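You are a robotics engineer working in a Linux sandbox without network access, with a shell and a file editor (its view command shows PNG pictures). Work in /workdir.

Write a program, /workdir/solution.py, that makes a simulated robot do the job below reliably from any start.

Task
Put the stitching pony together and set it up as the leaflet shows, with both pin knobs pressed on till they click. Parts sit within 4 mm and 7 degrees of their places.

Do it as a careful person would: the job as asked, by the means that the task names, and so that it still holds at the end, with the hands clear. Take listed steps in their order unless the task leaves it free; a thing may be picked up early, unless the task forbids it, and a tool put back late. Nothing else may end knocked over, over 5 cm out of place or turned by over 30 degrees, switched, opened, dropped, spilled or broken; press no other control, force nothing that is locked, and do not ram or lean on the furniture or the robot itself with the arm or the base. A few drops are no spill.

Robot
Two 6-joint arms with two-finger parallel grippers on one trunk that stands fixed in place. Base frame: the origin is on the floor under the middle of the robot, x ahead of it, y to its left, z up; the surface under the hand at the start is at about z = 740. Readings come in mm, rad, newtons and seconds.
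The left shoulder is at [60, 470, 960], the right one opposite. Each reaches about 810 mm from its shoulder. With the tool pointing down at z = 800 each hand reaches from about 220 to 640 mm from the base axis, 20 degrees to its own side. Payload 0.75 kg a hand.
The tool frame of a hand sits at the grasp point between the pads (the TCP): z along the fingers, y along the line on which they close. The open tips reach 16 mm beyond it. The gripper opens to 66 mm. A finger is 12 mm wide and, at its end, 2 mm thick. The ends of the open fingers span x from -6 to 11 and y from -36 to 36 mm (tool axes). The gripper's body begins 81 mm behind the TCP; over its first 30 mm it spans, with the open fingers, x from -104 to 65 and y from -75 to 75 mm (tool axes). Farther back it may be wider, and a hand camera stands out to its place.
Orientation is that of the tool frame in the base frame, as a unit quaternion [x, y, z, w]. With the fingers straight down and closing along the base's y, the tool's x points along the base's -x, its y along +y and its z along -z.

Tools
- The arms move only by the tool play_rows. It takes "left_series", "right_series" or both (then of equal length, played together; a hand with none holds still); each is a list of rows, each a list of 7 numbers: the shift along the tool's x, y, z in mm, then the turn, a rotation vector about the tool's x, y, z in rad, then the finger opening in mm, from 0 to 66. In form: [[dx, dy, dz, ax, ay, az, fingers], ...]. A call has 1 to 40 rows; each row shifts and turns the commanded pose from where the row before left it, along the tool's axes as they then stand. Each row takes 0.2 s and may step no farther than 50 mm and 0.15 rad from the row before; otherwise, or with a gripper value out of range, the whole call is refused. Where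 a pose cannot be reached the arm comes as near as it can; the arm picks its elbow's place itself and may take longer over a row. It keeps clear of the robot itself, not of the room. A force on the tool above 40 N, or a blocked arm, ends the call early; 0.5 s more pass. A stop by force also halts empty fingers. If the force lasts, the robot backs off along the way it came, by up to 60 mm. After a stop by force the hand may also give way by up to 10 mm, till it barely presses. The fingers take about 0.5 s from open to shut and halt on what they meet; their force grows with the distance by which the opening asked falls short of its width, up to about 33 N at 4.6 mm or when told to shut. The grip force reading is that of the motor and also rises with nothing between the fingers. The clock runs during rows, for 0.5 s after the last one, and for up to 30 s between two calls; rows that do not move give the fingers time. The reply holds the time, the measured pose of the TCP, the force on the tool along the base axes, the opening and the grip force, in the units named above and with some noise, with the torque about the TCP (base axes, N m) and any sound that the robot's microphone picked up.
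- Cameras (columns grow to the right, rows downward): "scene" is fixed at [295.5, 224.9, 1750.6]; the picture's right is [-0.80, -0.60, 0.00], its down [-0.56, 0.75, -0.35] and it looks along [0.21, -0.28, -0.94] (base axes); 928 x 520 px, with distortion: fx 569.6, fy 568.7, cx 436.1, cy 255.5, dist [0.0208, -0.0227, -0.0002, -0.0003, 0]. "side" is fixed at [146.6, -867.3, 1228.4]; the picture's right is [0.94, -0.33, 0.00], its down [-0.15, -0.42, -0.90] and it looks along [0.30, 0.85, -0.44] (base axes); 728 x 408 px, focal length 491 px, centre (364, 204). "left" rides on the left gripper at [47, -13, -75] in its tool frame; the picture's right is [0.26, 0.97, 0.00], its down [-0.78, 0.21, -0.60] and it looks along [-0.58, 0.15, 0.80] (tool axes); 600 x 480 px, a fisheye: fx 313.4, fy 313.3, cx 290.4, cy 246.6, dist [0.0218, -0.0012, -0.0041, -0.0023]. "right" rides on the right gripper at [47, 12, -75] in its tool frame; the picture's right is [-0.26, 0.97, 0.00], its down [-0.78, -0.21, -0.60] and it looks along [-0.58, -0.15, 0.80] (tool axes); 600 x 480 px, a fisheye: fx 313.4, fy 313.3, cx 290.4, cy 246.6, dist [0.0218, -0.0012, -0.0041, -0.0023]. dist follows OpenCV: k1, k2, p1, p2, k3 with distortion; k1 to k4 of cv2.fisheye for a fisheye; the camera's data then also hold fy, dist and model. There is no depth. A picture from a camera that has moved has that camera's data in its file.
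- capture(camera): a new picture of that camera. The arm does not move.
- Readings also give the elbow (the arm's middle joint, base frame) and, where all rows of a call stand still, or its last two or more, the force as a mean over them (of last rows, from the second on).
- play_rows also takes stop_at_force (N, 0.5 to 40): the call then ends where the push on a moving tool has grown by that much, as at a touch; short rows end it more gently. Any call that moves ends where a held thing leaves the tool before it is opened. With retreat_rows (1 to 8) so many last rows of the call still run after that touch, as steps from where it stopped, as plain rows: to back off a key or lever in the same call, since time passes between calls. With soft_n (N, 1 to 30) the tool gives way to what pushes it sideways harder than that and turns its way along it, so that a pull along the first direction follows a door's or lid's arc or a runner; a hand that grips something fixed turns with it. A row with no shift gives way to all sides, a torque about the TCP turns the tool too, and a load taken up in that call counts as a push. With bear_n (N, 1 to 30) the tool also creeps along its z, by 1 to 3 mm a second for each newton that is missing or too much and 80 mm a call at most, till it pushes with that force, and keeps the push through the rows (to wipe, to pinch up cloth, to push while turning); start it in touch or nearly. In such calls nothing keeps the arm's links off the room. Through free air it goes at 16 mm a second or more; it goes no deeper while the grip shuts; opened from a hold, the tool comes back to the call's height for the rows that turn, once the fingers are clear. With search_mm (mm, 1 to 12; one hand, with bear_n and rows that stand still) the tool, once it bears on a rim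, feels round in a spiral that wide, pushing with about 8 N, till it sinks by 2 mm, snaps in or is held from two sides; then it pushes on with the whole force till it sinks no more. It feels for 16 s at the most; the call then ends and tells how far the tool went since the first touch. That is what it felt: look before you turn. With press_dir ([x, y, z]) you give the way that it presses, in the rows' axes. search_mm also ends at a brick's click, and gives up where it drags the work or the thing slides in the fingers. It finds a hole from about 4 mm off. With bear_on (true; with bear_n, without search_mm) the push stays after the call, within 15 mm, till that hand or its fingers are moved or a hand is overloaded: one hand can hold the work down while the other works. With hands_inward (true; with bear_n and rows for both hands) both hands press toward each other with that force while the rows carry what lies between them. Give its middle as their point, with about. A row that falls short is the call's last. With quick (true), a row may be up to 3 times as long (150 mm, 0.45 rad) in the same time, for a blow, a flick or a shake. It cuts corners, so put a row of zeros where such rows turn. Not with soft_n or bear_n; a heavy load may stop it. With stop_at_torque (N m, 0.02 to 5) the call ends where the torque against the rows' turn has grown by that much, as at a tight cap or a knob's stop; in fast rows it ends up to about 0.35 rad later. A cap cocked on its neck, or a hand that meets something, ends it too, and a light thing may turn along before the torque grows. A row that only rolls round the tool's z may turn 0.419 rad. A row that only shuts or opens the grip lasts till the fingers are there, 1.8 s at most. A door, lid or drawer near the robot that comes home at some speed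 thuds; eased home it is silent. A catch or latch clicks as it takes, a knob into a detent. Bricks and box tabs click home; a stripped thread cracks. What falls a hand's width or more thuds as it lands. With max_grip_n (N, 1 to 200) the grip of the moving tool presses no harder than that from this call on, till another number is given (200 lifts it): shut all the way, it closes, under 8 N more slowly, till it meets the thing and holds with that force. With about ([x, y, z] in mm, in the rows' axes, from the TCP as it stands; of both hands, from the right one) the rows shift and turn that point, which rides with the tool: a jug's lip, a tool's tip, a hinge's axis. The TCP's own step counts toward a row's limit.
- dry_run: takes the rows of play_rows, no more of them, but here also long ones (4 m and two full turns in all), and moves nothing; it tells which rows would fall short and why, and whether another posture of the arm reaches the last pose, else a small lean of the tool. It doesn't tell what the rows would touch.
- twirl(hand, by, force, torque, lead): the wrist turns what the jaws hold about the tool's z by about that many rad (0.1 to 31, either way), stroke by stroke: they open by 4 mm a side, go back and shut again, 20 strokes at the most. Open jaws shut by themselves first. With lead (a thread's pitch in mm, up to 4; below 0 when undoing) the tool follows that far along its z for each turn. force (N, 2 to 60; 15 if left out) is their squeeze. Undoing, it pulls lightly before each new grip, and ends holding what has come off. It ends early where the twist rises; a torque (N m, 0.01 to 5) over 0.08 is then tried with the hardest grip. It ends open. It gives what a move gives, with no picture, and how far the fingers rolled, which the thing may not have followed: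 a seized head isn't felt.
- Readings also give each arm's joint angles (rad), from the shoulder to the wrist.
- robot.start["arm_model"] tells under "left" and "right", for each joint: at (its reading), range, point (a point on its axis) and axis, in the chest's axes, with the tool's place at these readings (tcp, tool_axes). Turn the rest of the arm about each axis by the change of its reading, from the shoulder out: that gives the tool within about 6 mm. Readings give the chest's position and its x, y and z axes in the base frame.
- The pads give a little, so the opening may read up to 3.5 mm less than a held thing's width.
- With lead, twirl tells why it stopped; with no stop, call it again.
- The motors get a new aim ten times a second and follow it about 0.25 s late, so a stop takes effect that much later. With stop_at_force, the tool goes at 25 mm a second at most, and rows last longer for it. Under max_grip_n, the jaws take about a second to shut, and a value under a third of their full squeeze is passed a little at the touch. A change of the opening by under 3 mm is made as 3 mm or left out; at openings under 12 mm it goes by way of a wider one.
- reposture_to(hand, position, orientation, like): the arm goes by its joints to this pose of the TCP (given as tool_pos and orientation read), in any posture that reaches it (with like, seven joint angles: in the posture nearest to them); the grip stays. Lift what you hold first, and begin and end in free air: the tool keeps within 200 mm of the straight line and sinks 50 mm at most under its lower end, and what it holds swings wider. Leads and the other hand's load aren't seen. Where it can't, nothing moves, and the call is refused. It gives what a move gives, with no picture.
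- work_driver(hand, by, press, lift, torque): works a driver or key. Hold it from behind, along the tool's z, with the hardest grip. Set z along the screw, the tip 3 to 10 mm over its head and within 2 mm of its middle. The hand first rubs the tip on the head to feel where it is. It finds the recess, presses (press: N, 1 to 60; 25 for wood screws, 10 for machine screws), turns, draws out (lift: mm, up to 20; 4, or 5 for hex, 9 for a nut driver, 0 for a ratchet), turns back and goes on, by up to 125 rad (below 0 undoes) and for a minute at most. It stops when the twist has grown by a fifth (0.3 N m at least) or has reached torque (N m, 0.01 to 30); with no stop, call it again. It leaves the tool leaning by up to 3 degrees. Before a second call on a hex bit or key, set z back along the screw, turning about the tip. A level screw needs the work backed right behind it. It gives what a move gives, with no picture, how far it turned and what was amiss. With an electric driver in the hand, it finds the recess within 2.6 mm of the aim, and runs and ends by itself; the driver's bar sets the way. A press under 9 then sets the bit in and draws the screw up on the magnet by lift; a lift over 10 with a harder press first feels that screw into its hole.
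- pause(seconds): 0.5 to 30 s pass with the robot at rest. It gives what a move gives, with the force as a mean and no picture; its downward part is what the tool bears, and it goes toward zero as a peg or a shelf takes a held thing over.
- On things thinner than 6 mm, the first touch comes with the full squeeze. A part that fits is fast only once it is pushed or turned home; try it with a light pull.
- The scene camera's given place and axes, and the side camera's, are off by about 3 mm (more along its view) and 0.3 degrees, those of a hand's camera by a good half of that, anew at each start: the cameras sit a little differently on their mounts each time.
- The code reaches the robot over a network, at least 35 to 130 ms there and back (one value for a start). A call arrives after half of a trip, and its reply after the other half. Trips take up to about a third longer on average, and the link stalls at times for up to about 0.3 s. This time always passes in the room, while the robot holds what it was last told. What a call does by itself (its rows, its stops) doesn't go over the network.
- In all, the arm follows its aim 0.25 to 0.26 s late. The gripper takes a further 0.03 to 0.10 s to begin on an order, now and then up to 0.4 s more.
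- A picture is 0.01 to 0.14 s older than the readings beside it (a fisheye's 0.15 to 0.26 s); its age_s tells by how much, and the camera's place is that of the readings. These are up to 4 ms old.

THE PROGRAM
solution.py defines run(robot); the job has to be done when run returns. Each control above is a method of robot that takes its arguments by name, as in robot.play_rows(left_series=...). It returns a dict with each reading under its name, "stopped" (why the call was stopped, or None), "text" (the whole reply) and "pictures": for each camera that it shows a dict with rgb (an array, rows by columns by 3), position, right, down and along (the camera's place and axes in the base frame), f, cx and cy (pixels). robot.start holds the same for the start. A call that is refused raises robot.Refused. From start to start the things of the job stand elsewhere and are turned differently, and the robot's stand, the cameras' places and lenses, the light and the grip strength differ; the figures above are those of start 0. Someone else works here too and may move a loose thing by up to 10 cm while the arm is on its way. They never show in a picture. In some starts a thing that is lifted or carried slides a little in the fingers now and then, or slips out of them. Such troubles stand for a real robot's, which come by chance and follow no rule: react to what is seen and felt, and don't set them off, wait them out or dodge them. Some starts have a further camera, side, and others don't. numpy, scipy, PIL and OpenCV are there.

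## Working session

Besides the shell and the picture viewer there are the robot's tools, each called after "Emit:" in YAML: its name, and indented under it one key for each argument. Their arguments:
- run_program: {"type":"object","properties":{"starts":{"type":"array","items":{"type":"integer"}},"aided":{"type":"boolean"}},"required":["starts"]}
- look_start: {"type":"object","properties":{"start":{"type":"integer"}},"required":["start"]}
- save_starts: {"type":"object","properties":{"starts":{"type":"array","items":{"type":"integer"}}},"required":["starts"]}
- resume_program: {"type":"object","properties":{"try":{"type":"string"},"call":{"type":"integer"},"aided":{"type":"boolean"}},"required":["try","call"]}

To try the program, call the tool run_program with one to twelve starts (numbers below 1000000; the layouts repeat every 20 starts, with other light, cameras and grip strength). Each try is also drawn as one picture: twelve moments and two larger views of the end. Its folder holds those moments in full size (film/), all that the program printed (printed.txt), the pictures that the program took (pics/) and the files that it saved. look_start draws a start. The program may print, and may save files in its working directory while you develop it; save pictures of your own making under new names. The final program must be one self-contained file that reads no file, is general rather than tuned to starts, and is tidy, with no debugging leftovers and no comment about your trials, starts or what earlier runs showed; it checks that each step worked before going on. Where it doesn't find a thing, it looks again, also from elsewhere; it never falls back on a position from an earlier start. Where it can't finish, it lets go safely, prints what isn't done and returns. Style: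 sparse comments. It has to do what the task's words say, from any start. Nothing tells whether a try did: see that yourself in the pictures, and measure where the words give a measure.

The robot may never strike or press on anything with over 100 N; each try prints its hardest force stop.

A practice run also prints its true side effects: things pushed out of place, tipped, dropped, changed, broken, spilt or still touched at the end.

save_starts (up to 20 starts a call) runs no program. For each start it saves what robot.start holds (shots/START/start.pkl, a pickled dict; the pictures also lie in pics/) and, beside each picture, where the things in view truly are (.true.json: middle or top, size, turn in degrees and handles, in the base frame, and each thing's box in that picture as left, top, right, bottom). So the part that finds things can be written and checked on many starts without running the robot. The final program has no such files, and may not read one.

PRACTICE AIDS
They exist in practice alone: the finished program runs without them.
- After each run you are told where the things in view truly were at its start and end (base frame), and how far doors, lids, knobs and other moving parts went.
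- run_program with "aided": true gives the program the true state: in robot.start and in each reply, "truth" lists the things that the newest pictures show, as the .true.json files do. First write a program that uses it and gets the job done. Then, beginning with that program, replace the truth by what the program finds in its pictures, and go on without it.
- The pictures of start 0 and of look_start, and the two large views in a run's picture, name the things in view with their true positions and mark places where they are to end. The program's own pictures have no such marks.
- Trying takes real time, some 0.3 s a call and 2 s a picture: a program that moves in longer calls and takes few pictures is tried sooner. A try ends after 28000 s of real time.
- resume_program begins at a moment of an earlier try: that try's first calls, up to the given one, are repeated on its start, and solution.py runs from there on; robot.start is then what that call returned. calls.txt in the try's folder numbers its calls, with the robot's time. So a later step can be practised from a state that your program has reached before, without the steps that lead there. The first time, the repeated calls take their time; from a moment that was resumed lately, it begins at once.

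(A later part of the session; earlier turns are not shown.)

```bash
cd /workdir; sed -n 245,330p runs/042_start117/log.txt | cut -c1-200
```

```text
213/72     look right spacer (True 1.53 0.86 97 1.09) [-0.5 -0.5 0.2 -0.4 0.4 -0.0]
214/73     look left base (True 0.00 0.87 209 0.98) [0.0 0.0 -0.0 0.0 -0.0 0.0]
214/73     look left spacer (True 1.53 0.95 71 0.69) [0.2 -0.6 -0.2 -0.6 -0.2 -0.0]
214/73   gauge 0.09 0.70 0.66
219/74     look right base (True 0.00 0.87 221 0.74) [0.0 0.0 0.0 -0.0 -0.0 0.0]
219/74     look right spacer (True 0.25 0.93 114 1.03) [-1.2 0.2 0.5 0.4 1.8 -0.1]
220/75     look left base (True 0.00 0.84 342 1.14) [0.0 0.0 0.0 -0.0 -0.0 -0.0]
220/75     look left spacer (True 0.25 0.88 82 1.92) [0.2 -0.2 -0.3 -0.0 -0.9 0.7]
220/75   SEATED spacer True [0.4 0.4 1.2] [-0.9 0.1 0.4 -0.3 1.0 0.6]
220/75 == advance cpu 69.24 t 355.70
222/77 PLAN jaw (left) 5.12 grasp [16.9 0.0 134.4] [-0.9 0.0 -0.4] 43.80 0
222/77   way right 1 24 1 1
223/77 travel right miss [7.0 -5.8 6.1 -4.7 -1.5 12.1]
224/77   way left 1 24 2 1
225/77 travel left miss [1.3 9.1 -18.6 3.2 10.0 -0.8]
226/78     look left base None [0.0 0.0 0.0 0.0 0.0 0.0]
226/78     look left jaw (True 0.00 0.92 250 0.71) [0.0 0.2 0.0 0.0 -0.1 -0.1]
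226/78   way left 1 24 2 1
227/78 travel left miss [4.5 14.1 -16.6 5.3 10.0 -9.0]
228/79     look left base None [0.0 0.0 0.0 0.0 0.0 0.0]
228/79     look left jaw (True 0.00 0.94 208 0.96) [0.1 0.0 0.2 -0.0 -0.1 -0.0]
231/80     look left jaw (True 0.00 0.93 217 0.55) [0.0 -0.1 -0.0 -0.0 -0.0 -0.0]
231/80   settle 0 [0.6 -0.6 1.2] 0.57 [-2.7 6.1 -15.6 3.6 13.7 -10.8]
232/80   settle 0 [-1.0 -0.1 -0.6] 0.55 [-1.8 1.7 -0.1 3.1 3.2 -8.9]
234/81     look left jaw (True 0.00 0.94 219 0.50) [-0.0 -0.0 -0.0 -0.0 0.0 -0.0]
235/81   gripped 43.20 43.80
236/82     look left jaw (True 2.80 0.95 183 0.85) [-0.6 -1.0 -0.3 -0.5 0.5 -0.0]
237/82   draw -1.28
238/82   draw 0.51
240/83     look left jaw (True 2.81 0.96 183 0.49) [-0.2 0.0 -0.0 0.0 0.2 -0.1]
240/83   lifted 43.20 [0.2 0.0 1.3 0.0 0.6 -0.5]
240/83 == advance cpu 70.57 t 382.20
240/83   deliver jaw seat [577.5 38.4 753.6] [0.0 -0.0 1.0]
240/83   way left 1 12 3 2
241/83   TEXT stopped in row 13 (left hand): the held thing left the tool; the commanded pose is now the measured one ()
243/83 TROUBLE stopped in row 13 (left hand): the held thing left the tool; the commanded pose is now the measured one
244/83 == advance cpu 72.50 t 391.20
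247/85   way left 1 24 1 1
248/85 travel left miss [-5.1 -6.0 17.1 9.1 -7.6 -9.2]
251/87 HINT jaw True 0.93 [535.9 304.1 777.8]
251/87   way left 1 24 1 1
252/87 travel left miss [-4.4 -2.6 2.3 2.4 -6.2 -8.0]
253/88     look left base (True 0.00 0.96 160 0.55) [0.1 -0.0 -0.0 -0.0 -0.0 0.0]
253/88   way left 1 24 2 1
254/88 travel left miss [-2.4 -2.1 0.9 8.2 0.6 5.5]
255/89     look left base (True 0.00 0.95 17 0.53) [0.0 0.0 -0.0 0.0 -0.0 0.0]
255/89   way left 1 24 1 1
256/89 travel left miss [-5.4 -1.3 2.1 1.8 0.9 -12.2]
257/89   way right 1 24 1 1
258/89 travel right miss [2.5 0.3 -9.8 -2.6 6.3 -15.4]
259/90     look right base (True 0.00 0.92 133 1.71) [0.0 0.0 0.0 -0.0 0.0 -0.0]
259/90 FOUND jaw True 0.83 [535.8 304.1 777.6] [1.0 -0.0 0.0]
259/90 PLAN jaw (left) 5.55 grasp [18.5 0.0 131.5] [-1.0 0.0 -0.1] 43.80 0
259/90   way right 1 24 1 1
260/90 travel right miss [-9.1 5.1 -1.4 5.0 -5.9 -3.0]
261/90   way left 1 24 1 1
262/90 travel left miss [1.8 -6.5 2.9 4.3 0.2 2.1]
263/91     look left base (True 0.00 0.92 73 0.69) [0.0 -0.0 -0.0 -0.0 -0.0 0.0]
263/91     look left jaw (True 0.00 0.95 261 0.47) [-0.8 -0.6 0.3 -0.0 0.1 0.3]
263/91   way left 1 24 1 1
264/91 travel left miss [6.8 -6.1 2.5 -0.7 -8.6 0.5]
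265/92     look left base (True 0.00 0.92 79 0.52) [-0.0 -0.0 0.0 -0.0 0.0 0.0]
265/92     look left jaw (True 0.00 0.98 178 0.83) [0.3 0.2 0.1 0.0 -0.0 -0.1]
268/93     look left jaw (True 0.00 0.96 211 0.82) [0.0 0.0 -0.1 0.0 -0.0 -0.0]
268/93   settle 0 [-3.2 1.5 -0.4] 0.63 [0.0 -5.6 13.3 1.9 3.0 0.1]
269/93   settle 1 [-0.4 -0.2 -0.2] 0.19 [0.4 1.3 -1.4 -2.6 2.1 0.4]
270/93   settle 0 [-1.8 0.5 -0.7] 0.45 [-0.4 -0.5 4.1 0.4 3.7 2.7]
271/93   settle 1 [0.4 0.7 -0.2] 0.31 [-0.3 0.9 -1.1 4.6 -0.1 1.7]
273/94     look left jaw (True 0.00 0.97 184 0.26) [0.0 0.0 -0.0 0.0 -0.0 -0.0]
274/94   gripped 43.20 43.80
275/95     look left jaw (True 2.83 0.97 149 0.59) [0.1 1.1 0.0 0.5 -0.1 -0.3]
276/95   draw 1.59
277/95   TEXT stopped in row 4 (left hand): the held thing left the tool; the commanded pose is now the measured one ()
279/95 TROUBLE stopped in row 4 (left hand): the held thing left the tool; the commanded pose is now the measured one
280/95 == advance cpu 75.41 t 447.10
283/97   way left 1 24 1 1
284/97 travel left miss [6.2 -4.3 4.4 2.4 3.5 3.5]
287/99 HINT jaw True 0.90 [540.9 307.9 777.9]
287/99   way left 1 24 1 1
288/99 travel left miss [0.8 -2.5 7.8 2.6 -6.2 2.1]
289/100     look left base (True 0.00 0.96 157 0.32) [0.0 0.0 -0.0 -0.0 0.0 0.0]
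289/100   way left 1 24 2 1
290/100 travel left miss [-0.5 4.3 -11.1 5.8 2.7 -4.1]
291/101     look left base (True 0.00 0.69 89 2.64) [0.0 0.1 -0.0 0.0 -0.0 -0.0]
291/101   way left 1 24 1 1
292/101 travel left miss [0.0 2.5 0.1 4.6 2.9 -0.3]
```

```bash
cd /workdir; grep -n -E "^7[2-9][0-9]/" runs/042_start76/log.txt | grep -v -E "way |travel|settle|TEXT None" | cut -c1-200 | head -90
```

```text
858:720/193   draw 0.47
859:723/194     look left base (True 0.00 0.94 133 1.25) [0.0 -0.0 -0.0 -0.0 -0.0 0.0]
860:723/194     look left draw bar (False 0.24 0.48 22 2.60) [0.0 0.0 0.0 0.0 0.0 0.0]
861:723/194     look left washer (True 0.81 0.73 149 0.69) [-0.1 0.0 -0.1 0.0 0.7 -0.1]
862:723/194   doubt [3.6 1.6 1.7 1.2 1.3 1.2]
866:726/194   feed 53.70 [-0.6 -0.6 -0.4] [-9.7 3.3 2.8]
867:727/194   feed 50.70 [1.2 0.7 0.5] [-10.0 3.4 1.2]
868:728/194   feed 48.00 [2.5 3.6 -1.3] [-7.9 3.3 1.9]
869:729/194     push 3 [2.7 2.4 1.8] [9.7 -2.4 -5.1]
870:730/194   feed 47.33 [1.7 2.9 0.5] [6.2 -0.4 -1.5]
871:731/194   feed 44.33 [3.6 5.5 -0.6] [-9.7 4.3 3.7]
872:732/194     push 3 [3.6 5.0 0.6] [12.2 -2.6 -4.8]
873:733/194     push 6 [3.1 4.8 3.7] [1.5 0.3 -5.0]
874:735/195     look left base (True 0.00 0.72 146 1.80) [0.0 -0.0 -0.0 -0.0 -0.0 0.0]
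875:735/195     look left draw bar (False 0.24 0.39 29 2.00) [0.0 0.0 0.0 0.0 0.0 0.0]
876:735/195     look left washer (True 0.81 0.74 126 0.46) [0.0 0.0 0.1 -0.1 -0.3 -0.0]
877:735/195   gauge 42.21 3.37 1.05
878:741/196     look right base (True 0.00 0.86 197 0.38) [-0.0 -0.0 -0.0 0.0 0.0 -0.0]
879:741/196     look right draw bar (True 0.24 0.80 20 2.52) [1.1 0.9 -1.6 -1.4 2.5 0.9]
880:741/196   SHOVED draw bar [-0.6 1.1 2.1]
881:742/197     look left base (True 0.00 0.94 122 0.44) [0.0 0.0 -0.0 -0.0 -0.0 -0.0]
882:742/197     look left draw bar (False 0.24 0.26 18 2.16) [0.0 0.0 0.0 0.0 0.0 0.0]
883:742/197     look left washer (False 0.24 0.06 152 1.18) [0.0 0.0 0.0 0.0 0.0 0.0]
884:742/197   SEATED washer False [42.9 5.1 4.2] [-42.2 -1.3 3.2 0.8 -4.5 -0.1]
889:746/198     look left base (True 0.00 0.88 181 0.33) [-0.0 0.0 0.0 0.0 0.0 -0.0]
890:746/198     look left washer (False 0.24 0.04 127 0.97) [0.0 0.0 0.0 0.0 0.0 0.0]
893:748/199     look left base (True 0.00 0.75 373 0.79) [-0.0 -0.0 0.0 -0.0 0.0 -0.0]
894:748/199     look left washer (False 0.24 0.05 98 2.03) [0.0 0.0 0.0 0.0 0.0 0.0]
895:748/199 == advance cpu 82.57 t 998.40
898:754/203 HINT washer True 0.84 [585.8 168.7 776.7]
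901:756/204     look left base (True 0.00 0.87 282 0.42) [0.0 -0.0 0.0 -0.0 0.0 0.0]
904:758/205     look left base (True 0.00 0.66 195 2.06) [0.0 0.0 -0.0 0.0 -0.0 -0.0]
909:762/206     look right base (True 0.00 0.94 260 0.47) [0.0 0.0 -0.0 0.0 0.0 0.0]
910:762/206 FOUND washer True 0.81 [588.1 167.5 769.9] [-1.0 -0.0 -0.0]
911:762/206 PLAN washer (left) 8.88 grasp [-12.8 -0.0 3.6] [1.0 0.0 0.3] 39.60 0
916:766/207     look left base (True 0.00 0.76 258 0.67) [0.0 -0.0 0.0 -0.0 0.0 -0.0]
917:766/207     look left washer (True 0.00 0.86 135 0.76) [-0.7 0.3 -0.2 -0.2 0.8 2.1]
920:768/208     look left base (True 0.00 0.89 188 0.94) [0.0 -0.0 0.0 -0.0 0.0 0.0]
921:768/208     look left washer (True 0.00 0.61 167 1.69) [-0.5 0.2 -0.0 0.2 -0.2 -0.1]
922:771/209     look left washer (True 5.90 0.74 153 0.58) [0.4 0.1 0.6 0.2 -3.2 1.5]
927:776/210     look left washer (True 0.00 0.63 163 0.98) [0.3 -0.1 -0.1 0.0 0.1 -0.3]
928:777/210   gripped 39.40 39.60
929:778/211     look left washer (True 0.62 0.62 136 0.95) [0.1 0.1 0.7 0.3 0.4 -0.3]
930:779/211   draw 2.24
931:780/211   draw 0.79
932:782/212     look left washer (True 0.62 0.91 135 0.66) [-0.1 0.1 0.1 0.1 -0.3 0.1]
933:782/212   lifted 39.40 [0.6 0.2 0.7 0.4 0.2 -0.3]
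934:782/212 == advance cpu 86.96 t 1051.50
935:782/212   deliver washer seat [592.5 96.2 798.2] [0.0 -0.0 1.0]
938:786/213     look left base (True 0.00 0.86 177 0.51) [-0.0 0.0 0.0 0.0 0.0 -0.0]
939:786/213     look left washer (True 0.78 0.83 137 2.00) [1.2 0.1 0.1 0.1 -1.0 0.7]
942:788/214     look left base (True 0.00 0.87 170 0.52) [-0.0 0.0 0.0 0.0 0.0 0.0]
943:788/214     look left washer (True 0.78 0.83 138 1.63) [0.8 0.1 0.1 0.1 -0.6 0.7]
946:790/215     look right base (True 0.00 0.89 244 0.91) [-0.0 0.0 -0.0 0.0 0.0 -0.0]
947:790/215     look right draw bar (True 0.24 0.88 67 2.56) [0.9 0.4 1.5 0.5 0.9 -0.7]
948:790/215     look right washer (True 0.78 0.64 56 0.79) [0.1 0.1 0.1 0.1 -0.2 0.4]
949:791/216     look left base (True 0.00 0.88 171 0.37) [0.0 -0.0 0.0 0.0 0.0 0.0]
950:791/216     look left draw bar (True 0.24 0.78 20 0.89) [-0.1 0.1 0.1 0.1 0.1 -0.1]
951:791/216     look left washer (True 0.78 0.84 137 0.82) [0.2 -0.0 -0.2 0.0 0.0 0.3]
952:791/216   SHOVE draw bar right 0.27 0.17
955:794/217     look right base (True 0.00 0.84 270 0.46) [-0.0 0.0 -0.0 0.0 0.0 -0.0]
956:794/217     look right draw bar (True 0.24 0.68 33 0.64) [0.1 0.1 -0.0 0.1 0.0 0.1]
```

```bash
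cd /workdir; grep -n -E "^(6[4-9][0-9]|7[01][0-9])/" runs/042_start76/log.txt | grep -v -E "way |travel|settle|TEXT None" | cut -c1-170 | head -120
```

```text
770:642/190     look left base (True 0.00 0.94 133 0.26) [-0.0 -0.0 0.0 0.0 -0.0 0.0]
771:642/190     look left draw bar (True 0.24 0.85 23 2.57) [-1.4 -1.2 -0.3 -0.6 -3.4 0.6]
772:642/190     look left washer (True 0.81 0.78 149 0.26) [0.0 0.0 0.0 0.0 0.0 -0.0]
773:642/190   doubt [1.5 0.4 0.6 0.9 0.9 0.8]
776:644/190   feed 53.16 [0.5 0.3 0.1] [-10.6 2.4 2.4]
777:645/190   feed 50.16 [1.2 2.8 -1.6] [-2.1 1.6 0.9]
778:646/190   feed 48.00 [1.7 4.6 -1.8] [-11.0 3.0 1.7]
779:647/190     push 3 [1.4 4.1 0.1] [6.7 0.4 -4.0]
780:648/190     push 6 [2.0 3.3 4.6] [7.1 -0.6 -4.1]
781:649/190   feed 48.20 [1.1 0.7 1.5] [-5.6 1.9 4.4]
782:650/190   feed 45.20 [2.3 3.7 1.0] [-10.7 4.4 4.4]
783:651/190     push 3 [1.3 1.6 3.7] [12.9 -2.0 -5.5]
784:652/190   feed 42.20 [2.6 3.5 2.0] [-10.1 4.4 4.6]
785:653/190     push 3 [1.6 -0.2 3.7] [6.3 -1.3 -3.4]
786:654/190   feed 39.20 [1.8 -0.1 2.5] [1.7 0.4 2.7]
787:655/190   feed 36.20 [2.0 2.7 1.9] [-1.1 1.8 2.7]
788:656/190   feed 33.20 [1.3 5.4 1.6] [-8.4 4.2 4.1]
789:657/190     push 3 [0.8 3.2 3.0] [8.3 -1.2 -3.1]
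790:658/190   feed 30.20 [3.1 4.0 1.8] [-6.3 3.1 4.0]
791:659/190     push 3 [2.8 2.3 2.9] [11.5 -2.5 -3.8]
792:660/190   feed 27.20 [3.1 4.3 2.1] [-7.8 3.5 3.3]
793:661/190     push 3 [0.4 2.7 3.5] [-0.5 -0.4 -1.3]
794:662/190   feed 24.20 [2.3 3.5 2.0] [-10.0 4.6 3.0]
795:663/190     push 3 [1.9 1.7 3.0] [11.7 -3.5 -4.3]
796:664/190   feed 21.20 [2.3 2.1 2.1] [-8.5 3.9 4.3]
797:665/190   feed 18.20 [2.7 3.2 1.7] [-6.1 2.4 3.6]
798:666/190     push 3 [0.9 0.2 2.9] [5.3 -1.1 -3.4]
799:667/190   feed 15.20 [1.7 0.9 2.0] [-10.3 3.3 4.2]
800:668/190   feed 12.20 [2.3 3.7 1.6] [-9.8 4.1 4.6]
801:669/190     push 3 [0.3 1.5 2.5] [12.4 -3.1 -4.3]
802:670/190   feed 9.20 [1.6 2.8 1.8] [-10.8 4.5 4.0]
803:671/190   feed 6.20 [2.3 4.0 1.7] [-10.3 4.0 3.8]
804:672/190     push 3 [0.1 -0.5 3.5] [13.2 -3.6 -4.5]
805:673/190   feed 3.20 [0.5 2.4 2.0] [-11.0 5.0 4.3]
806:674/190   feed 0.20 [1.9 4.6 2.0] [-11.5 4.7 4.3]
807:675/190     push 3 [-0.1 1.6 2.2] [14.0 -4.8 -4.8]
808:676/190   feed -2.80 [2.7 2.6 1.6] [-8.9 4.9 4.9]
809:677/190   feed -6.00 [3.3 3.8 1.6] [-12.2 7.3 5.2]
810:678/190     push 3 [3.2 3.6 1.9] [10.9 -0.9 -3.9]
811:679/190     push 6 [2.5 3.4 4.3] [15.2 -3.4 -5.7]
812:681/191     look left base (True 0.00 0.85 151 0.79) [-0.0 0.0 -0.0 0.0 -0.0 -0.0]
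813:681/191     look left draw bar (False 0.24 0.32 90 2.64) [0.0 0.0 0.0 0.0 0.0 0.0]
814:681/191     look left washer (True 0.81 0.67 85 0.36) [0.1 0.0 0.1 0.1 -0.4 0.0]
815:681/191   gauge -2.54 5.36 0.79
816:682/191   draw -0.69
817:683/191   draw -1.63
818:686/192     look left base (True 0.00 0.96 134 0.63) [-0.0 0.0 -0.0 0.0 -0.0 -0.0]
819:686/192     look left draw bar (False 0.24 0.30 19 1.23) [0.0 0.0 0.0 0.0 0.0 0.0]
820:686/192     look left washer (True 0.81 0.73 149 0.59) [-0.1 -0.0 -0.1 -0.0 0.6 -0.0]
821:686/192   doubt [2.8 1.2 1.3 1.1 1.1 1.0]
825:689/192   feed 53.87 [-0.9 0.4 -1.5] [-9.9 1.6 2.8]
826:690/192   feed 50.87 [2.2 1.5 2.1] [-5.0 1.3 -0.5]
827:691/192   feed 48.00 [1.4 4.0 -1.2] [9.0 -0.9 -2.8]
828:692/192     push 3 [1.1 3.5 -0.1] [9.9 -0.8 -5.4]
829:693/192     push 6 [-1.0 -3.1 6.1] [0.0 0.2 -3.7]
830:694/192   feed 41.79 [3.4 3.2 3.3] [-2.0 3.7 4.6]
831:695/192   feed 38.79 [3.5 5.6 2.1] [3.6 2.1 4.7]
832:696/192     push 3 [3.1 5.5 2.6] [11.9 -3.0 -3.4]
833:697/192     push 6 [-0.5 0.0 4.6] [4.1 -1.6 -3.9]
834:698/192   feed 35.79 [2.6 2.5 3.6] [-10.0 3.8 4.3]
835:699/192   feed 32.79 [4.2 4.4 2.8] [-12.5 5.9 5.6]
836:700/192     push 6 [1.5 -2.5 5.3] [7.8 -1.9 -3.6]
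837:701/192   feed 29.79 [2.2 0.1 3.2] [1.9 1.4 3.5]
838:702/192   feed 26.79 [3.3 2.9 3.0] [-2.3 2.7 6.0]
839:703/192   feed 23.79 [3.9 5.2 2.6] [-9.4 4.7 6.0]
840:704/192     push 6 [-0.2 -2.4 6.8] [11.7 -2.5 -5.8]
841:705/192   feed 20.79 [1.3 0.9 2.9] [-10.0 4.3 4.1]
842:706/192   feed 17.79 [2.7 1.2 3.1] [-4.4 2.2 3.4]
843:707/192   feed 14.79 [3.1 3.2 2.7] [-10.6 3.9 3.8]
844:708/192     push 6 [-1.4 -3.6 6.4] [9.5 -3.4 -4.8]
845:709/192   feed 8.79 [0.3 1.7 2.6] [-10.1 3.5 3.9]
846:710/192   feed 5.79 [2.3 3.3 2.0] [-10.9 4.5 3.6]
847:711/192     push 6 [-0.8 -3.1 5.3] [9.1 -2.6 -5.7]
848:712/192   feed -0.21 [1.2 1.6 2.1] [-8.5 3.8 3.2]
849:713/192   feed -3.21 [1.8 3.4 1.7] [-10.2 5.1 5.2]
850:714/192     push 6 [0.6 0.7 3.2] [6.6 -1.4 -5.4]
851:715/192   feed -6.00 [2.2 3.7 1.4] [-12.5 4.5 4.4]
852:716/192     push 6 [2.4 3.4 4.1] [14.6 -2.6 -6.8]
853:718/193     look left base (True 0.00 0.88 152 0.54) [0.0 -0.0 -0.0 0.0 -0.0 0.0]
854:718/193     look left draw bar (False 0.24 0.32 86 2.19) [0.0 0.0 0.0 0.0 0.0 0.0]
855:718/193     look left washer (True 0.81 0.68 83 0.66) [0.0 -0.0 0.1 0.0 -0.6 -0.0]
856:718/193   gauge -2.49 5.12 1.20
857:719/193   draw 0.40
```

```bash
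cd /workdir; cat src/b_parts.py; cat src/k_look.py
```

```text
# ---------------------------------------------------------------- the kit

WALNUT, BEECH, RED, BLACK, STEEL, CREAM, BLUE, GOLD, ORANGE, YELLOW, GREEN, BENCH = range(12)

# Clouds of (r, b, g) = log of (red/green, blue/green, green) against the bench: mean, spread, slopes r:g, b:g, b:r.
COLOURS = {
    WALNUT: [((.32, -.23, -1.14), (.07, .04, .24), (-.01, .00, -.88)),
             ((.27, -.15, -.53), (.04, .03, .13), (-.10, -.01, -.84))],
    BEECH: [((.27, -.37, -.50), (.05, .05, .25), (-.05, -.02, -1.11)),
            ((.22, -.30, .07), (.03, .04, .10), (-.07, .02, -.68)),
            ((.12, -.26, .09), (.07, .04, .09), (-.02, .00, -.31))],
    RED: [((.79, -.12, -1.48), (.12, .04, .19), (-.07, .03, -.23)),
          ((.77, -.08, -.80), (.09, .03, .12), (-.41, .01, -.27))],
    BLACK: [((.05, -.03, -1.44), (.04, .04, .22), (-.07, .02, -.35)),
            ((.02, .01, -.80), (.03, .03, .23), (-.05, .02, -.37))],
    CREAM: [((.00, -.04, .31), (.05, .04, .10), (.10, -.19, -.83))],
    BLUE: [((-.22, .34, -1.15), (.08, .04, .15), (.03, -.09, -.68))],
    GOLD: [((.27, -.91, -.63), (.03, .16, .14), (.06, -.09, -4.04))],
    ORANGE: [((.62, -.48, -.84), (.07, .06, .18), (.10, -.07, -1.58)),
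             ((.49, -.38, -.24), (.10, .09, .13), (-.41, .19, -.77))],
    YELLOW: [((.19, -.64, -.41), (.03, .06, .21), (-.03, -.14, -1.25)),
             ((.06, -.45, .25), (.08, .07, .10), (.00, -.16, -1.40))],
    GREEN: [((-.19, -.19, -.73), (.06, .06, .28), (.07, .06, .49)),
            ((-.21, -.16, -.19), (.04, .03, .09), (.01, .00, .33))],
    BENCH: [((.01, -.01, -.48), (.06, .04, .23), (.06, -.06, -.88)),
            ((.00, .00, -.04), (.02, .02, .11), (.01, -.02, -.19))],
}


def about(middle, width):
    return middle - width / 2, middle + width / 2


def grid(x, y, z):
    return np.array(list(itertools.product(np.atleast_1d(x), np.atleast_1d(y), np.atleast_1d(z))), float)


class Kind:
    """A sort of thing: its shape, the half turns that leave it the same, and pinches as (axis, width, middles)."""

    def __init__(self, name, shape, halves=(), pinches=(), turned=False, leans=False):
        self.name, self.shape, self.pinches, self.turned, self.leans = name, shape, pinches, turned, leans
        self.fixture = not pinches
        turns = [np.eye(3)] + [rot(axis * np.pi) for axis in halves]
        self.alike = np.array([self.about_middle(R) for R in turns])
        if turned:
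            self.alike = np.array([S @ pose(R=rz(a)) for S in self.alike for a in np.arange(24) * np.pi / 12])
        self.mats = np.unique(shape.face_mat)
        self.rests = []
        for T in [pose(-shape.centre * [1, 1, 0])] + shape.rests():
            if all((S[:3, :3] @ T[2, :3]) @ U[2, :3] < .985 for U in self.rests for S in self.alike):
                self.rests.append(T)

    def about_middle(self, R):
        return pose(self.shape.middle - R @ self.shape.middle, R)

    def apart(self, A, B):
        """Distance and angle between two poses, allowing for the symmetries."""
        D = inv(A) @ B @ self.alike
        cosine = D[:, 2, 2] if self.turned else (np.trace(D[:, :3, :3], axis1=1, axis2=2) - 1) / 2
        return norm(apply(A, self.shape.middle) - apply(B, self.shape.middle)), np.arccos(np.clip(cosine.max(), -1, 1))


def jaw_section(*corners):
    return Piece([(x, y, z) for x, z in corners for y in span(43.8)], BEECH)


def bar_handle():
    outline = [(31.5, 16.8)] + [(75.5 + 12 * np.sin(a), 4.8 + 12 * np.cos(a)) for a in np.linspace(0, np.pi / 2, 6)]
    return Piece([(x, side * y, z) for x, y in outline for side in (1, -1) for z in (.1, 13.9)], BEECH)


def reel(name, thread):
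    shape = Shape(cylinder(19, 0, 3, CREAM), cylinder(17.8, 3, 46, thread), cylinder(19, 46, 49, CREAM),
                  cylinder(5.5, 0, 49))
    return Kind(name, shape, [EX], [(EY, 37, grid(0, 0, (24.5, 33))), (EZ, 49, grid(0, 10, 24.5))], turned=True)


BASE = Kind('base', Shape(
    box(320, 110, (1.5, 23.8), WALNUT), box(91.4, 71.7, (23.8, 41.6), WALNUT), box(15.5, 31.5, (28.5, 41.6)),
    *[box(about(x, 17.5), 45.5, (13.5, 41.6)) for x in (-24, 24)],
    *[cylinder(7.6, 7.5, 23.8, at=(-128, y)) for y in (-28, 28)],
    cylinder(9.7, 7.5, 23.8, at=(126, 27)), box(about(126, 35.7), about(-26, 23.7), (16.6, 23.8))))
BASE_BY_MORTISES = Kind('base', BASE.shape, [], [(EX, 30.5, grid(0, (-10, 0, 10), (33, 37)))])
SPACER = Kind('spacer', Shape(
    box(31, 43.8, (12, 81.8), WALNUT), box(13.6, 29.7, (.2, 12), WALNUT), box(31, 22, about(48, 16.1))),
    [EZ], [(EY, 43.8, grid((-7, 0, 7), 0, (30, 48, 68))), (EX, 31, grid(0, (-10, 0, 10), (26, 69)))], leans=True)
JAW = Kind('jaw', Shape(
    jaw_section((-8, .6), (8, .6), (8, 112), (-8, 112)), jaw_section((8, 112), (-8, 112), (9, 142), (19.7, 142)),
    jaw_section((9, 142), (19.7, 142), (9, 167.3), (19.7, 167.3)), box(16, 21.9, about(64, 16))),
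    [], [(EY, 43.8, np.vstack([grid(0, 0, (20, 45, 65, 85, 105)), [(7, 0, 127), (14.3, 0, 150)]])),
         (EX, 16, grid(0, (-12, 0, 12), (20, 42, 86, 102))), (EX, 10.7, grid(14.3, (-12, 0, 12), 155))], leans=True)
COVER = Kind('cover', Shape(box(18, 50.5, (0, 22.6), RED), box(12.6, 45.6, (0, 19.3))),
             [EZ], [(EY, 50.5, np.vstack([grid(0, 0, 12), grid((-4, 0, 4), 0, 17)])),
                    (EX, 18, grid(0, (-14, 0, 14), (12, 18)))])
BAR = Kind('draw bar', Shape(
    bar_handle(), stack([(-87.5, 13.7, about(7, 8.4)), (-80.9, 19.8, (0, 14)), (31.5, 19.8, (0, 14))], BEECH, axis=0),
    box((-63.8, -44.3), 9, (0, 14))),
    [EX], [(EY, 33.6, grid((42, 56, 70), 0, (7, 10))), (EY, 19.8, grid((-25, 0, 20), 0, 7)),
           (EZ, 13.8, grid((45, 72), (-8, 0, 8), 7))])
WASHER = Kind('washer', Shape(box(11.8, 39.6, (0, 33.6), BLACK), box(11.8, 22.4, about(16.8, 16.3))),
              [EX, EY, EZ], [(EY, 39.6, grid((-2, 0), 0, (16.8, 24))), (EX, 11.8, grid(0, (-10, 0, 10), 29)),
                             (EZ, 33.6, grid(0, (0, 10), 16.8))])
WEDGE = Kind('wedge', Shape(box(16.8, 19.6, (30.2, 55.6), WALNUT), stack([(0, 9, 8), (30.2, 17.2, 8)], WALNUT)),
             [EZ], [(EY, 19.6, grid(0, 0, (41, 47))), (EX, 16.8, grid(0, 0, (41, 47)))])
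PIN = Kind('reel pin', Shape(cylinder(7, 0, 16, STEEL), lathe([(16, 4.95), (75.8, 4.95), (77.3, 3.45)], STEEL)),
           [], [(EY, 9.9, grid(0, 0, (36, 50, 64)))], turned=True)
BLUE_REEL, GOLD_REEL = reel('blue reel', BLUE), reel('gold reel', GOLD)
KNOB = Kind('knob', Shape(lathe([(0, 10.45), (12.7, 10.45), (16.4, 8.3), (18, 2)], BLACK), cylinder(5.2, 0, 11)),
            [], [(EY, 20.9, grid(0, 0, (8, 11)))], turned=True)
NEEDLE_CASE = Kind('needle case', Shape(lathe([(0, 8.9), (59.8, 8.9), (62, 7.5)], ORANGE)),
                   [], [(EY, 17.8, grid(0, 0, (34, 48)))], turned=True)
WAX = Kind('beeswax', Shape(box(33.5, 21.5, (0, 23.4), YELLOW)),
           [EX, EY, EZ], [(EY, 21.5, grid(0, 0, (12, 17))), (EX, 33.5, grid(0, 0, (12, 17))),
                          (EZ, 23.4, grid(0, (0, 5), 11.7))])
RACK = Kind('rack', Shape(box(230, 71.7, (0, 24), GREEN),
                          *[box(about(x, w), 18.3, (7, 24)) for x, w in ((78, 46.3), (0, 46.3), (-78, 32.3))]))
TRAY = Kind('pin tray', Shape(box(190, 52, (0, 24), GREEN), box(about(72, 15.3), 9.7, (7, 24)),
                              *[cylinder(r, 7, 24, at=(x, 0)) for x, r in ((-72, 8), (-26, 8), (22, 10))]))
TRAY_PINS = (pose((-72, 0, 7)), pose((-26, 0, 7)))
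UNKNOWN = Shape(cylinder(90, 0, 120, BLACK), step=8)
LEAFLET = Kind('leaflet', Shape(stack([(3, (0, 4), 420), (263, (147, 151), 420)], CREAM), step=4))


class Seat:
    """Where a part goes in its holder: it comes in over the travel against out, guided by its host, locked by its key."""

    def __init__(self, holder, kind, T, travel, host=None, out=EZ, force=9., straddle=0., shorts=()):
        self.holder, self.kind, self.T, self.travel, self.host, self.out = holder, kind, T, travel, host, unit(out)
        self.force, self.straddle, self.shorts, self.upright = force, straddle, shorts, self.out[2] > .9
        self.thing, self.key, self.settled, self.clicked = None, None, None, kind is not KNOB
        self.charge, self.troubles, self.mends = 0., 0, 0
        self.deep = max(travel / 2, travel - 12) if self.upright and kind is not WEDGE else travel - 3.5

    @property
    def locked(self):
        return self.clicked if self.kind is KNOB else self.key is not None and self.key.settled is not None

    @property
    def outward(self):
        return self.holder.pose[:3, :3] @ self.out

    @property
    def guide(self):
        return self.host.thing if self.host and self.host.thing else self.holder

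    def place(self, s=0.):
        """The part's pose in the room when it still has s to go."""
        T = shifted(self.T, self.out * s)
        return self.guide.pose @ (T if self.guide is self.holder else inv(self.host.T) @ T)

    def gauge(self, T):
        """How far a part at T has to go, how far it is off to the side, and by what angle."""
        d = apply(T, self.kind.shape.middle) - apply(self.place(), self.kind.shape.middle)
        return d @ self.outward, norm(np.cross(d, self.outward)), self.kind.apart(self.place(), T)[1]


def leaflet_steps(base):
    seat = functools.partial(Seat, base)
    spacer = seat(SPACER, pose((0, 0, 29.6)), 12)
    jaws = [seat(JAW, pose((-24, 0, 13.6)), 28), seat(JAW, pose((24, 0, 13.6), rz(np.pi)), 28)]
    covers = [seat(COVER, jaw.T @ pose((14.4, 0, 148.2)), 20, jaw) for jaw in jaws]
    bar = seat(BAR, pose((.8, 0, 70)), 119, out=EX, force=3, shorts=(20, 45, 70))
    washer = seat(WASHER, pose((-38.2, 0, 60.2)), 55, bar, -EX, 6, 31, (15, 30))
    wedge = seat(WEDGE, pose((-54, 0, 53.6)), 30, bar, (-.05, 0, 1), 27)
    pins = [seat(PIN, pose((-128, y, 8)), 16) for y in (28, -28)]
    reels = [seat(kind, pin.T @ pose(EZ * 16.3), 61, pin, straddle=22) for kind, pin in zip((BLUE_REEL, GOLD_REEL), pins)]
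    knobs = [seat(KNOB, pin.T @ pose(EZ * 67.6), 10, pin) for pin in pins]
    for locked, key in zip([spacer, *jaws, bar, washer, *pins, *reels], [bar] * 3 + [wedge] * 2 + reels + knobs):
        locked.key = key
    return [[spacer], jaws, covers, [bar], [washer], [wedge], pins, reels, knobs,
            [seat(NEEDLE_CASE, pose((126, 27, 7.5)), 16.5), seat(WAX, pose((126, -26, 16.6)), 7.5)]]


def rack_seats(rack):
    return [Seat(rack, JAW, pose((x, 0, 6.4), rz(a * DEG)), 17) for x in (0, 78) for a in (90, -90)]
# ---------------------------------------------------------------- getting about and looking

TOUR = [((390, 130, 1070), (480, 0), -40), ((320, 120, 1050), (340, 40), 0), ((400, 340, 1060), (430, 300), -90),
        ((520, 230, 1070), (630, 110), 20), ((520, 430, 1040), (500, 170), -120), ((280, 340, 1020), (500, 150), -20)]


class Watcher(Rig):
    def room(self, arm, extra=()):
        return Room(self.scene, [arm.held], self.other(arm).limb.solids() + list(extra))

    def go(self, arm, q):
        """Takes an arm to a posture by a clear way, straight and slowly where it is tight; False if there is none."""
        room, limb, load = self.room(arm), arm.limb, arm.held

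        def clearance(Q, limit):
            gap = room.arm_gap(limb, Q, limb.width if load else arm.opening, limit)
            if load:
                gap = np.minimum(gap, room.gap(load.shape, limb.tool_at(Q) @ load.T, limit, [(PLATFORM, pose())]))
            return gap
        if slack(q) < -.04:
            return False
        out, back = (way_out(clearance, limb, end) for end in (arm.q, q))
        for margin in (24, 12, 5):
            corners = route(clearance, limb, out[-1], back[-1], margin)
            if corners:
                note('  way', arm.hand, len(out), margin, len(corners), len(back))
                if len(out) > 1:
                    arm.follow(out[1:])
                arm.travel(corners, (.7 if load else 1) * (.6 if margin < 20 else 1))
                if len(back) > 1:
                    arm.follow(back[-2::-1], 2)
                return True
        return False

    def spread(self, arm, opening):
        """Sets the empty fingers to an opening, after drawing back as far as that needs."""
        if abs(opening - arm.opening) > 1:
            Q, room = np.array([arm.q] + retreats(arm.limb, arm.q)), self.room(arm)
            gap = np.min([room.arm_gap(arm.limb, Q, width, 9) for width in np.linspace(arm.opening, opening, 5)], 0)
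            if gap[0] < 7 and not any(self.go(arm, q) for q in Q[gap >= 7]):
                raise Trouble('no room to move the %s fingers' % arm.hand)
            arm.opening = opening

    def reach(self, arm, T):
        if not self.go(arm, arm.posture(T)):
            if not self.other(arm).pushing:
                self.park(self.other(arm))
            if not self.go(arm, arm.posture(T)):
                raise Trouble('no clear way for the %s arm' % arm.hand)

    def park(self, *arms):
        for arm in arms or list(self.arms.values()) * 2:
            if np.abs(arm.q - PARK[arm.hand]).max() > .1 and self.go(arm, PARK[arm.hand]):
                arm.synchronise()

    def tour(self, raised=0.):
        """Pictures of the whole table, from the fixed cameras and from both hands."""
        self.park()
        shots = [self.shoot(name) for name in self.fixed_cameras]
        for arm in (arm for arm in self.arms.values() if not arm.held):
            side = np.array([1, 1 if arm.hand == 'left' else -1, 1])
            self.spread(arm, OPEN)
            for eye, target, heading in TOUR:
                Ts = arm.limb.gazes(np.r_[target, TABLE] * side, eye * side + EZ * raised, np.arange(36) * np.pi / 18)[0]
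                Q = arm.limb.posture(Ts)
                q = Q[np.argmax(-Ts[:, :3, 0] @ (rz(heading * DEG)[:, 0] * side) - 10 * (slack(Q) < 0))]
                if self.room(arm).arm_gap(arm.limb, q[None], OPEN, 25)[0] > 20 and self.go(arm, q):
                    shots.append(self.shoot(arm.hand))
            self.park(arm)
        return shots

    def survey(self):
        self.synchronise()
        for arm in sorted(self.arms.values(), key=lambda arm: -arm.tool[2, 3]):
            arm.travel([arm.posture(shifted(arm.tool, EZ * max(0, 1010 - arm.tool[2, 3]))), PARK[arm.hand]])
        for raised in (0, 30, 60):
            shots = self.tour(raised)
            if self.scene.calibrate(shots):
                self.scene.chart(shots)
                return True
        return False

    def look(self, name, things, shot=None, sure=()):
        """Takes a picture and follows the things in it; gives those that were seen."""
        shot, seen = shot or self.shoot(name), []
        for thing in dict.fromkeys(things):
            note(before := thing.pose)
            fit = self.scene.track(shot, thing, thing.mishaps()[:1 if thing in sure else None])
            note('    look', name, thing.kind.name, fit and (fit.good, np.trace(np.atleast_2d(fit.extra)[:3, :3]) ** .5, fit.share, int(fit.points), fit.surprise), between(before, thing.pose) * np.repeat([1, 1 / DEG], 3))
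            seen += [thing] if fit and fit.good else []
            if thing is self.scene.base and fit and fit.points > 40 and fit.share < .22:
                thing.lose()
                raise Trouble('the base has moved')
        note(shot)
        return seen

    def watch(self, cameras, things):
        """Follows things with several cameras; what one has seen, the next only refines."""
        seen = []
        for name in cameras:
            seen += self.look(name, things, sure=seen)
        return seen

    def peer(self, arm, watched, things=(), keep_off=(), **wishes):
        """Brings an empty hand to where its camera sees the watched points; False if it can't."""
        if arm.held:
            return False
        self.spread(arm, OPEN)
        blockers = self.scene.bodies(things) + self.other(arm).limb.solids()
        places = vantages(self.room(arm, keep_off), arm.limb, watched, blockers, **wishes)
        return any(self.go(arm, q) for q in itertools.islice(places, 4))

    def nearest(self, spot):
        return sorted(self.arms.values(), key=lambda arm: norm(arm.limb.origin - spot))

    def examine(self, thing, arm=None, near=None, views=1):
        """Has a hand look at a thing from nearby, from other sides if need be; None if that shows nothing sure."""
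        arm, sight, seen, marks = arm or self.nearest(thing.middle)[0], None, 0, []
        self.park(self.other(arm))
        for _ in range(views + 1):
            if seen < views and self.peer(arm, apply(thing.pose, thing.shape.face[:16]), [thing], across=sight, near=near):
                shot = self.shoot(arm.hand)
                seen += thing in self.look(arm.hand, [self.scene.base, thing.parent or thing, thing], shot)
                marks.append(self.scene.presence(shot, thing))
                sight = unit(thing.middle - shot.pose[:3, 3])
        return True if seen else False if np.isfinite(marks).any() and np.nanmax(marks) < .4 else None

    def confirm(self, thing, arm=None, **wishes):
        """Examines a thing, and gives it up for lost if it isn't seen; one in its seat only if it is clearly gone."""
        there = self.examine(thing, arm, **wishes)
        if there is False or not (there or thing.seat or thing.searches):
            thing.lose()
        return thing.found

    def glance(self):
        """Checks in the fixed pictures that things are still where they were."""
        shots = [self.shoot(name) for name in self.fixed_cameras]
        for thing in [self.scene.base, self.scene.rack, self.scene.tray] + self.scene.parts:
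            marks = [self.scene.presence(shot, thing) for shot in shots if thing.found]
            if np.isfinite(marks).any() and np.nanmax(marks) < .3 and not thing.doubted:
                note('MISSING', thing.kind.name, marks)
                thing.doubted = True
                if thing.kind.fixture:
                    thing.lose()
                    return self.find_again(thing)
                self.confirm(thing)

    def find_again(self, thing):
        """Searches for a thing round where it last was, and then all over the table."""
        scene, last = self.scene, thing.middle
        self.park()
        shots = [self.shoot(name) for name in self.fixed_cameras]
        hint = scene.seek(thing, shots, last, 140, True, .3) or scene.seek(thing, shots, anyhow=True, enough=.45)
        spot, thing.found, sight = thing.middle if hint else np.r_[last[:2], TABLE + 20], False, None
        note('HINT', thing.kind.name, hint, thing.merit, spot)
        for arm in self.nearest(spot)[:1] * 2 + self.nearest(spot)[1:]:
            self.park(self.other(arm))
            unknown = [(UNKNOWN, pose(np.r_[spot[:2], TABLE]))]
            if self.peer(arm, spot + grid((-25, 25), (-25, 25), 0), keep_off=unknown, across=sight, far=1.3):
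                shots.append(self.shoot(arm.hand))
                self.look(arm.hand, [scene.base] * scene.base.found, shots[-1])
                sight = unit(spot - shots[-1].pose[:3, 3])
        thing.found = hint
        if not scene.seek(thing, shots, spot, 140, True, .5):
            note('TOUR', thing.kind.name, thing.merit)
            shots += self.tour(20)
            any(scene.seek(thing, shots, *how) for how in (
                (None, np.inf, False, .62), (last, 140, True, .42), (None, np.inf, True, .55), (last, 220, True, .33),
                (None, np.inf, True, .4)))
        note('FOUND', thing.kind.name, thing.found, thing.merit, thing.middle, thing.pose[2, :3])
        thing.searches += 1
```

```bash
cd /workdir; grep -n -E "TROUBLE|SEATED|MEND|MISSING|FOUND|PLAN|STAGE|NUDGE " runs/042_start116/log.txt | cut -c1-170 | head -60; cat runs/042_start116/printed.txt | tail -5
```

```text
35:36/16 PLAN spacer (left left) 8.89 grasp [0.0 -3.0 23.0] [0.0 1.0 0.0] 31.00 0
70:69/27 PLAN spacer (left) 4.23 grasp [0.0 10.6 32.4] [0.0 -0.7 -0.7] 31.00 0
136:122/43   SEATED spacer True [-0.3 0.8 0.5] [0.6 0.6 -0.3 -0.2 -0.2 -0.4]
138:124/45 PLAN jaw (left) 5.75 grasp [18.9 0.0 130.4] [-0.9 0.0 -0.5] 43.80 0
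210:188/61   SEATED jaw True [0.5 1.0 1.0] [1.2 -1.9 0.5 -0.7 -0.5 -0.5]
212:190/63 PLAN jaw (left) 5.26 grasp [-9.9 0.0 112.4] [0.9 0.0 -0.4] 43.80 0
286:253/79   SEATED jaw True [0.0 0.5 0.5] [-0.7 0.5 0.1 0.0 0.4 0.3]
288:255/81 PLAN cover (right left) 12.59 grasp [-14.6 0.0 23.4] [0.7 0.0 -0.7] 50.50 0
325:288/92 PLAN cover (left) 6.39 grasp [-16.3 0.0 18.4] [1.0 0.0 0.1] 50.50 0
399:342/108   SEATED cover True [0.1 0.6 1.3] [-0.7 -0.4 0.3 -0.2 0.8 0.0]
401:344/110 PLAN cover (right left) 11.31 grasp [-3.0 0.0 24.0] [-0.0 0.0 -1.0] 50.50 0
438:377/121 PLAN cover (left) 6.46 grasp [11.7 -0.0 26.7] [-0.8 0.0 -0.6] 50.50 0
517:435/137   SEATED cover True [0.1 1.4 0.4] [-0.8 -0.2 -0.1 -0.2 0.6 0.5]
519:437/139 PLAN draw bar (right right) 23.81 grasp [3.0 -0.0 -5.0] [0.0 0.0 1.0] 19.80 45
557:471/150 PLAN draw bar (right) 14.80 grasp [79.7 0.0 17.7] [-0.6 0.0 -0.8] 33.60 45
582:492/156 TROUBLE stopped in row 21 (right hand): the held thing left the tool; the commanded pose is now the measured one
598:508/163 FOUND draw bar True 0.85 [398.8 -167.8 747.0] [0.0 -0.0 1.0]
599:508/163 PLAN draw bar (right right) 20.12 grasp [59.0 0.0 22.0] [0.0 0.0 -1.0] 33.60 45
639:545/174 PLAN draw bar (right) 13.41 grasp [80.6 0.0 16.4] [-0.7 0.0 -0.7] 33.60 45
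724:616/190   SEATED draw bar True [44.8 1.0 1.4] [44.7 -1.0 0.2 0.2 1.4 0.2]
736:624/194 MEND draw bar 44.69 0.89 1.53
769:654/198 PLAN washer (left) 7.43 grasp [8.4 0.0 27.4] [-0.7 0.0 -0.7] 39.60 0
864:729/213   SEATED washer True [-1.0 0.7 1.7] [0.5 0.7 -0.2 0.1 -1.6 0.7]
866:731/215 PLAN wedge (right left) 14.88 grasp [6.4 0.0 57.6] [-0.7 0.0 -0.7] 19.60 0
905:766/226 PLAN wedge (left) 6.34 grasp [9.9 0.0 54.4] [-0.9 0.0 -0.4] 19.60 0
1000:834/242   SEATED wedge True [0.8 0.3 0.6] [1.2 1.3 1.1 0.8 0.1 -1.1]
1002:836/244 PLAN reel pin (left) 4.05 grasp [3.0 0.0 48.0] [0.0 0.0 -1.0] 9.90 0
1067:889/260   SEATED reel pin True [-0.1 0.4 0.3] [-0.2 -0.0 -0.1 0.2 -0.2 0.2]
1069:891/262 PLAN reel pin (left) 4.33 grasp [0.0 1.8 48.2] [-0.0 -0.4 -0.9] 9.90 0
1162:969/282   SEATED reel pin True [0.6 1.3 1.0] [-0.5 -1.9 0.6 -1.0 0.0 -0.1]
1164:971/284 PLAN blue reel (left) 5.37 grasp [-3.8 -6.7 42.7] [0.4 0.7 -0.6] 37 0
1262:1047/300   SEATED blue reel True [-0.8 0.4 1.3] [-0.2 -0.4 -0.1 0.1 -0.0 -0.8]
1264:1049/302 PLAN gold reel (right left) 8.58 grasp [3.0 0.0 27.5] [0.0 0.0 -1.0] 37 0
1301:1084/313 PLAN gold reel (left) 4.05 grasp [0.4 1.6 28.4] [0.1 0.4 -0.9] 37 0
1393:1155/329   SEATED gold reel True [-0.8 0.4 0.5] [0.2 -0.3 0.1 -0.1 0.1 -0.6]
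1395:1157/331 PLAN knob (left) 5.00 grasp [-4.5 0.0 22.5] [0.1 0.0 -1.0] 20.90 0
1484:1211/349   SEATED knob True [0.1 0.2 0.3] [-0.3 -0.2 0.9 -0.7 0.3 0.3]
1486:1213/351 PLAN knob (right left) 10.91 grasp [-1.2 4.4 22.5] [0.0 -0.1 -1.0] 20.90 0
1526:1249/362 PLAN knob (left) 5.35 grasp [3.7 6.4 20.9] [-0.2 -0.3 -0.9] 20.90 0
1615:1303/380   SEATED knob True [0.6 0.1 1.7] [-0.2 0.1 1.1 0.4 0.5 -0.2]
1617:1305/382 PLAN beeswax (right) 5.59 grasp [0.0 8.6 -2.5] [0.0 -0.5 0.9] 33.50 0
1684:1359/398   SEATED beeswax True [-0.1 0.0 0.7] [-0.0 0.1 -0.1 0.2 0.2 0.6]
1686:1361/400 PLAN needle case (left right) 9.88 grasp [3.4 0.0 36.6] [-0.1 0.0 -1.0] 17.80 0
1723:1395/411 PLAN needle case (right) 4.33 grasp [0.5 -0.1 52.2] [0.6 -0.2 -0.8] 17.80 0
1793:1451/427   SEATED needle case True [1.2 0.4 0.2] [0.3 0.2 1.2 -0.1 0.1 -0.3]
```

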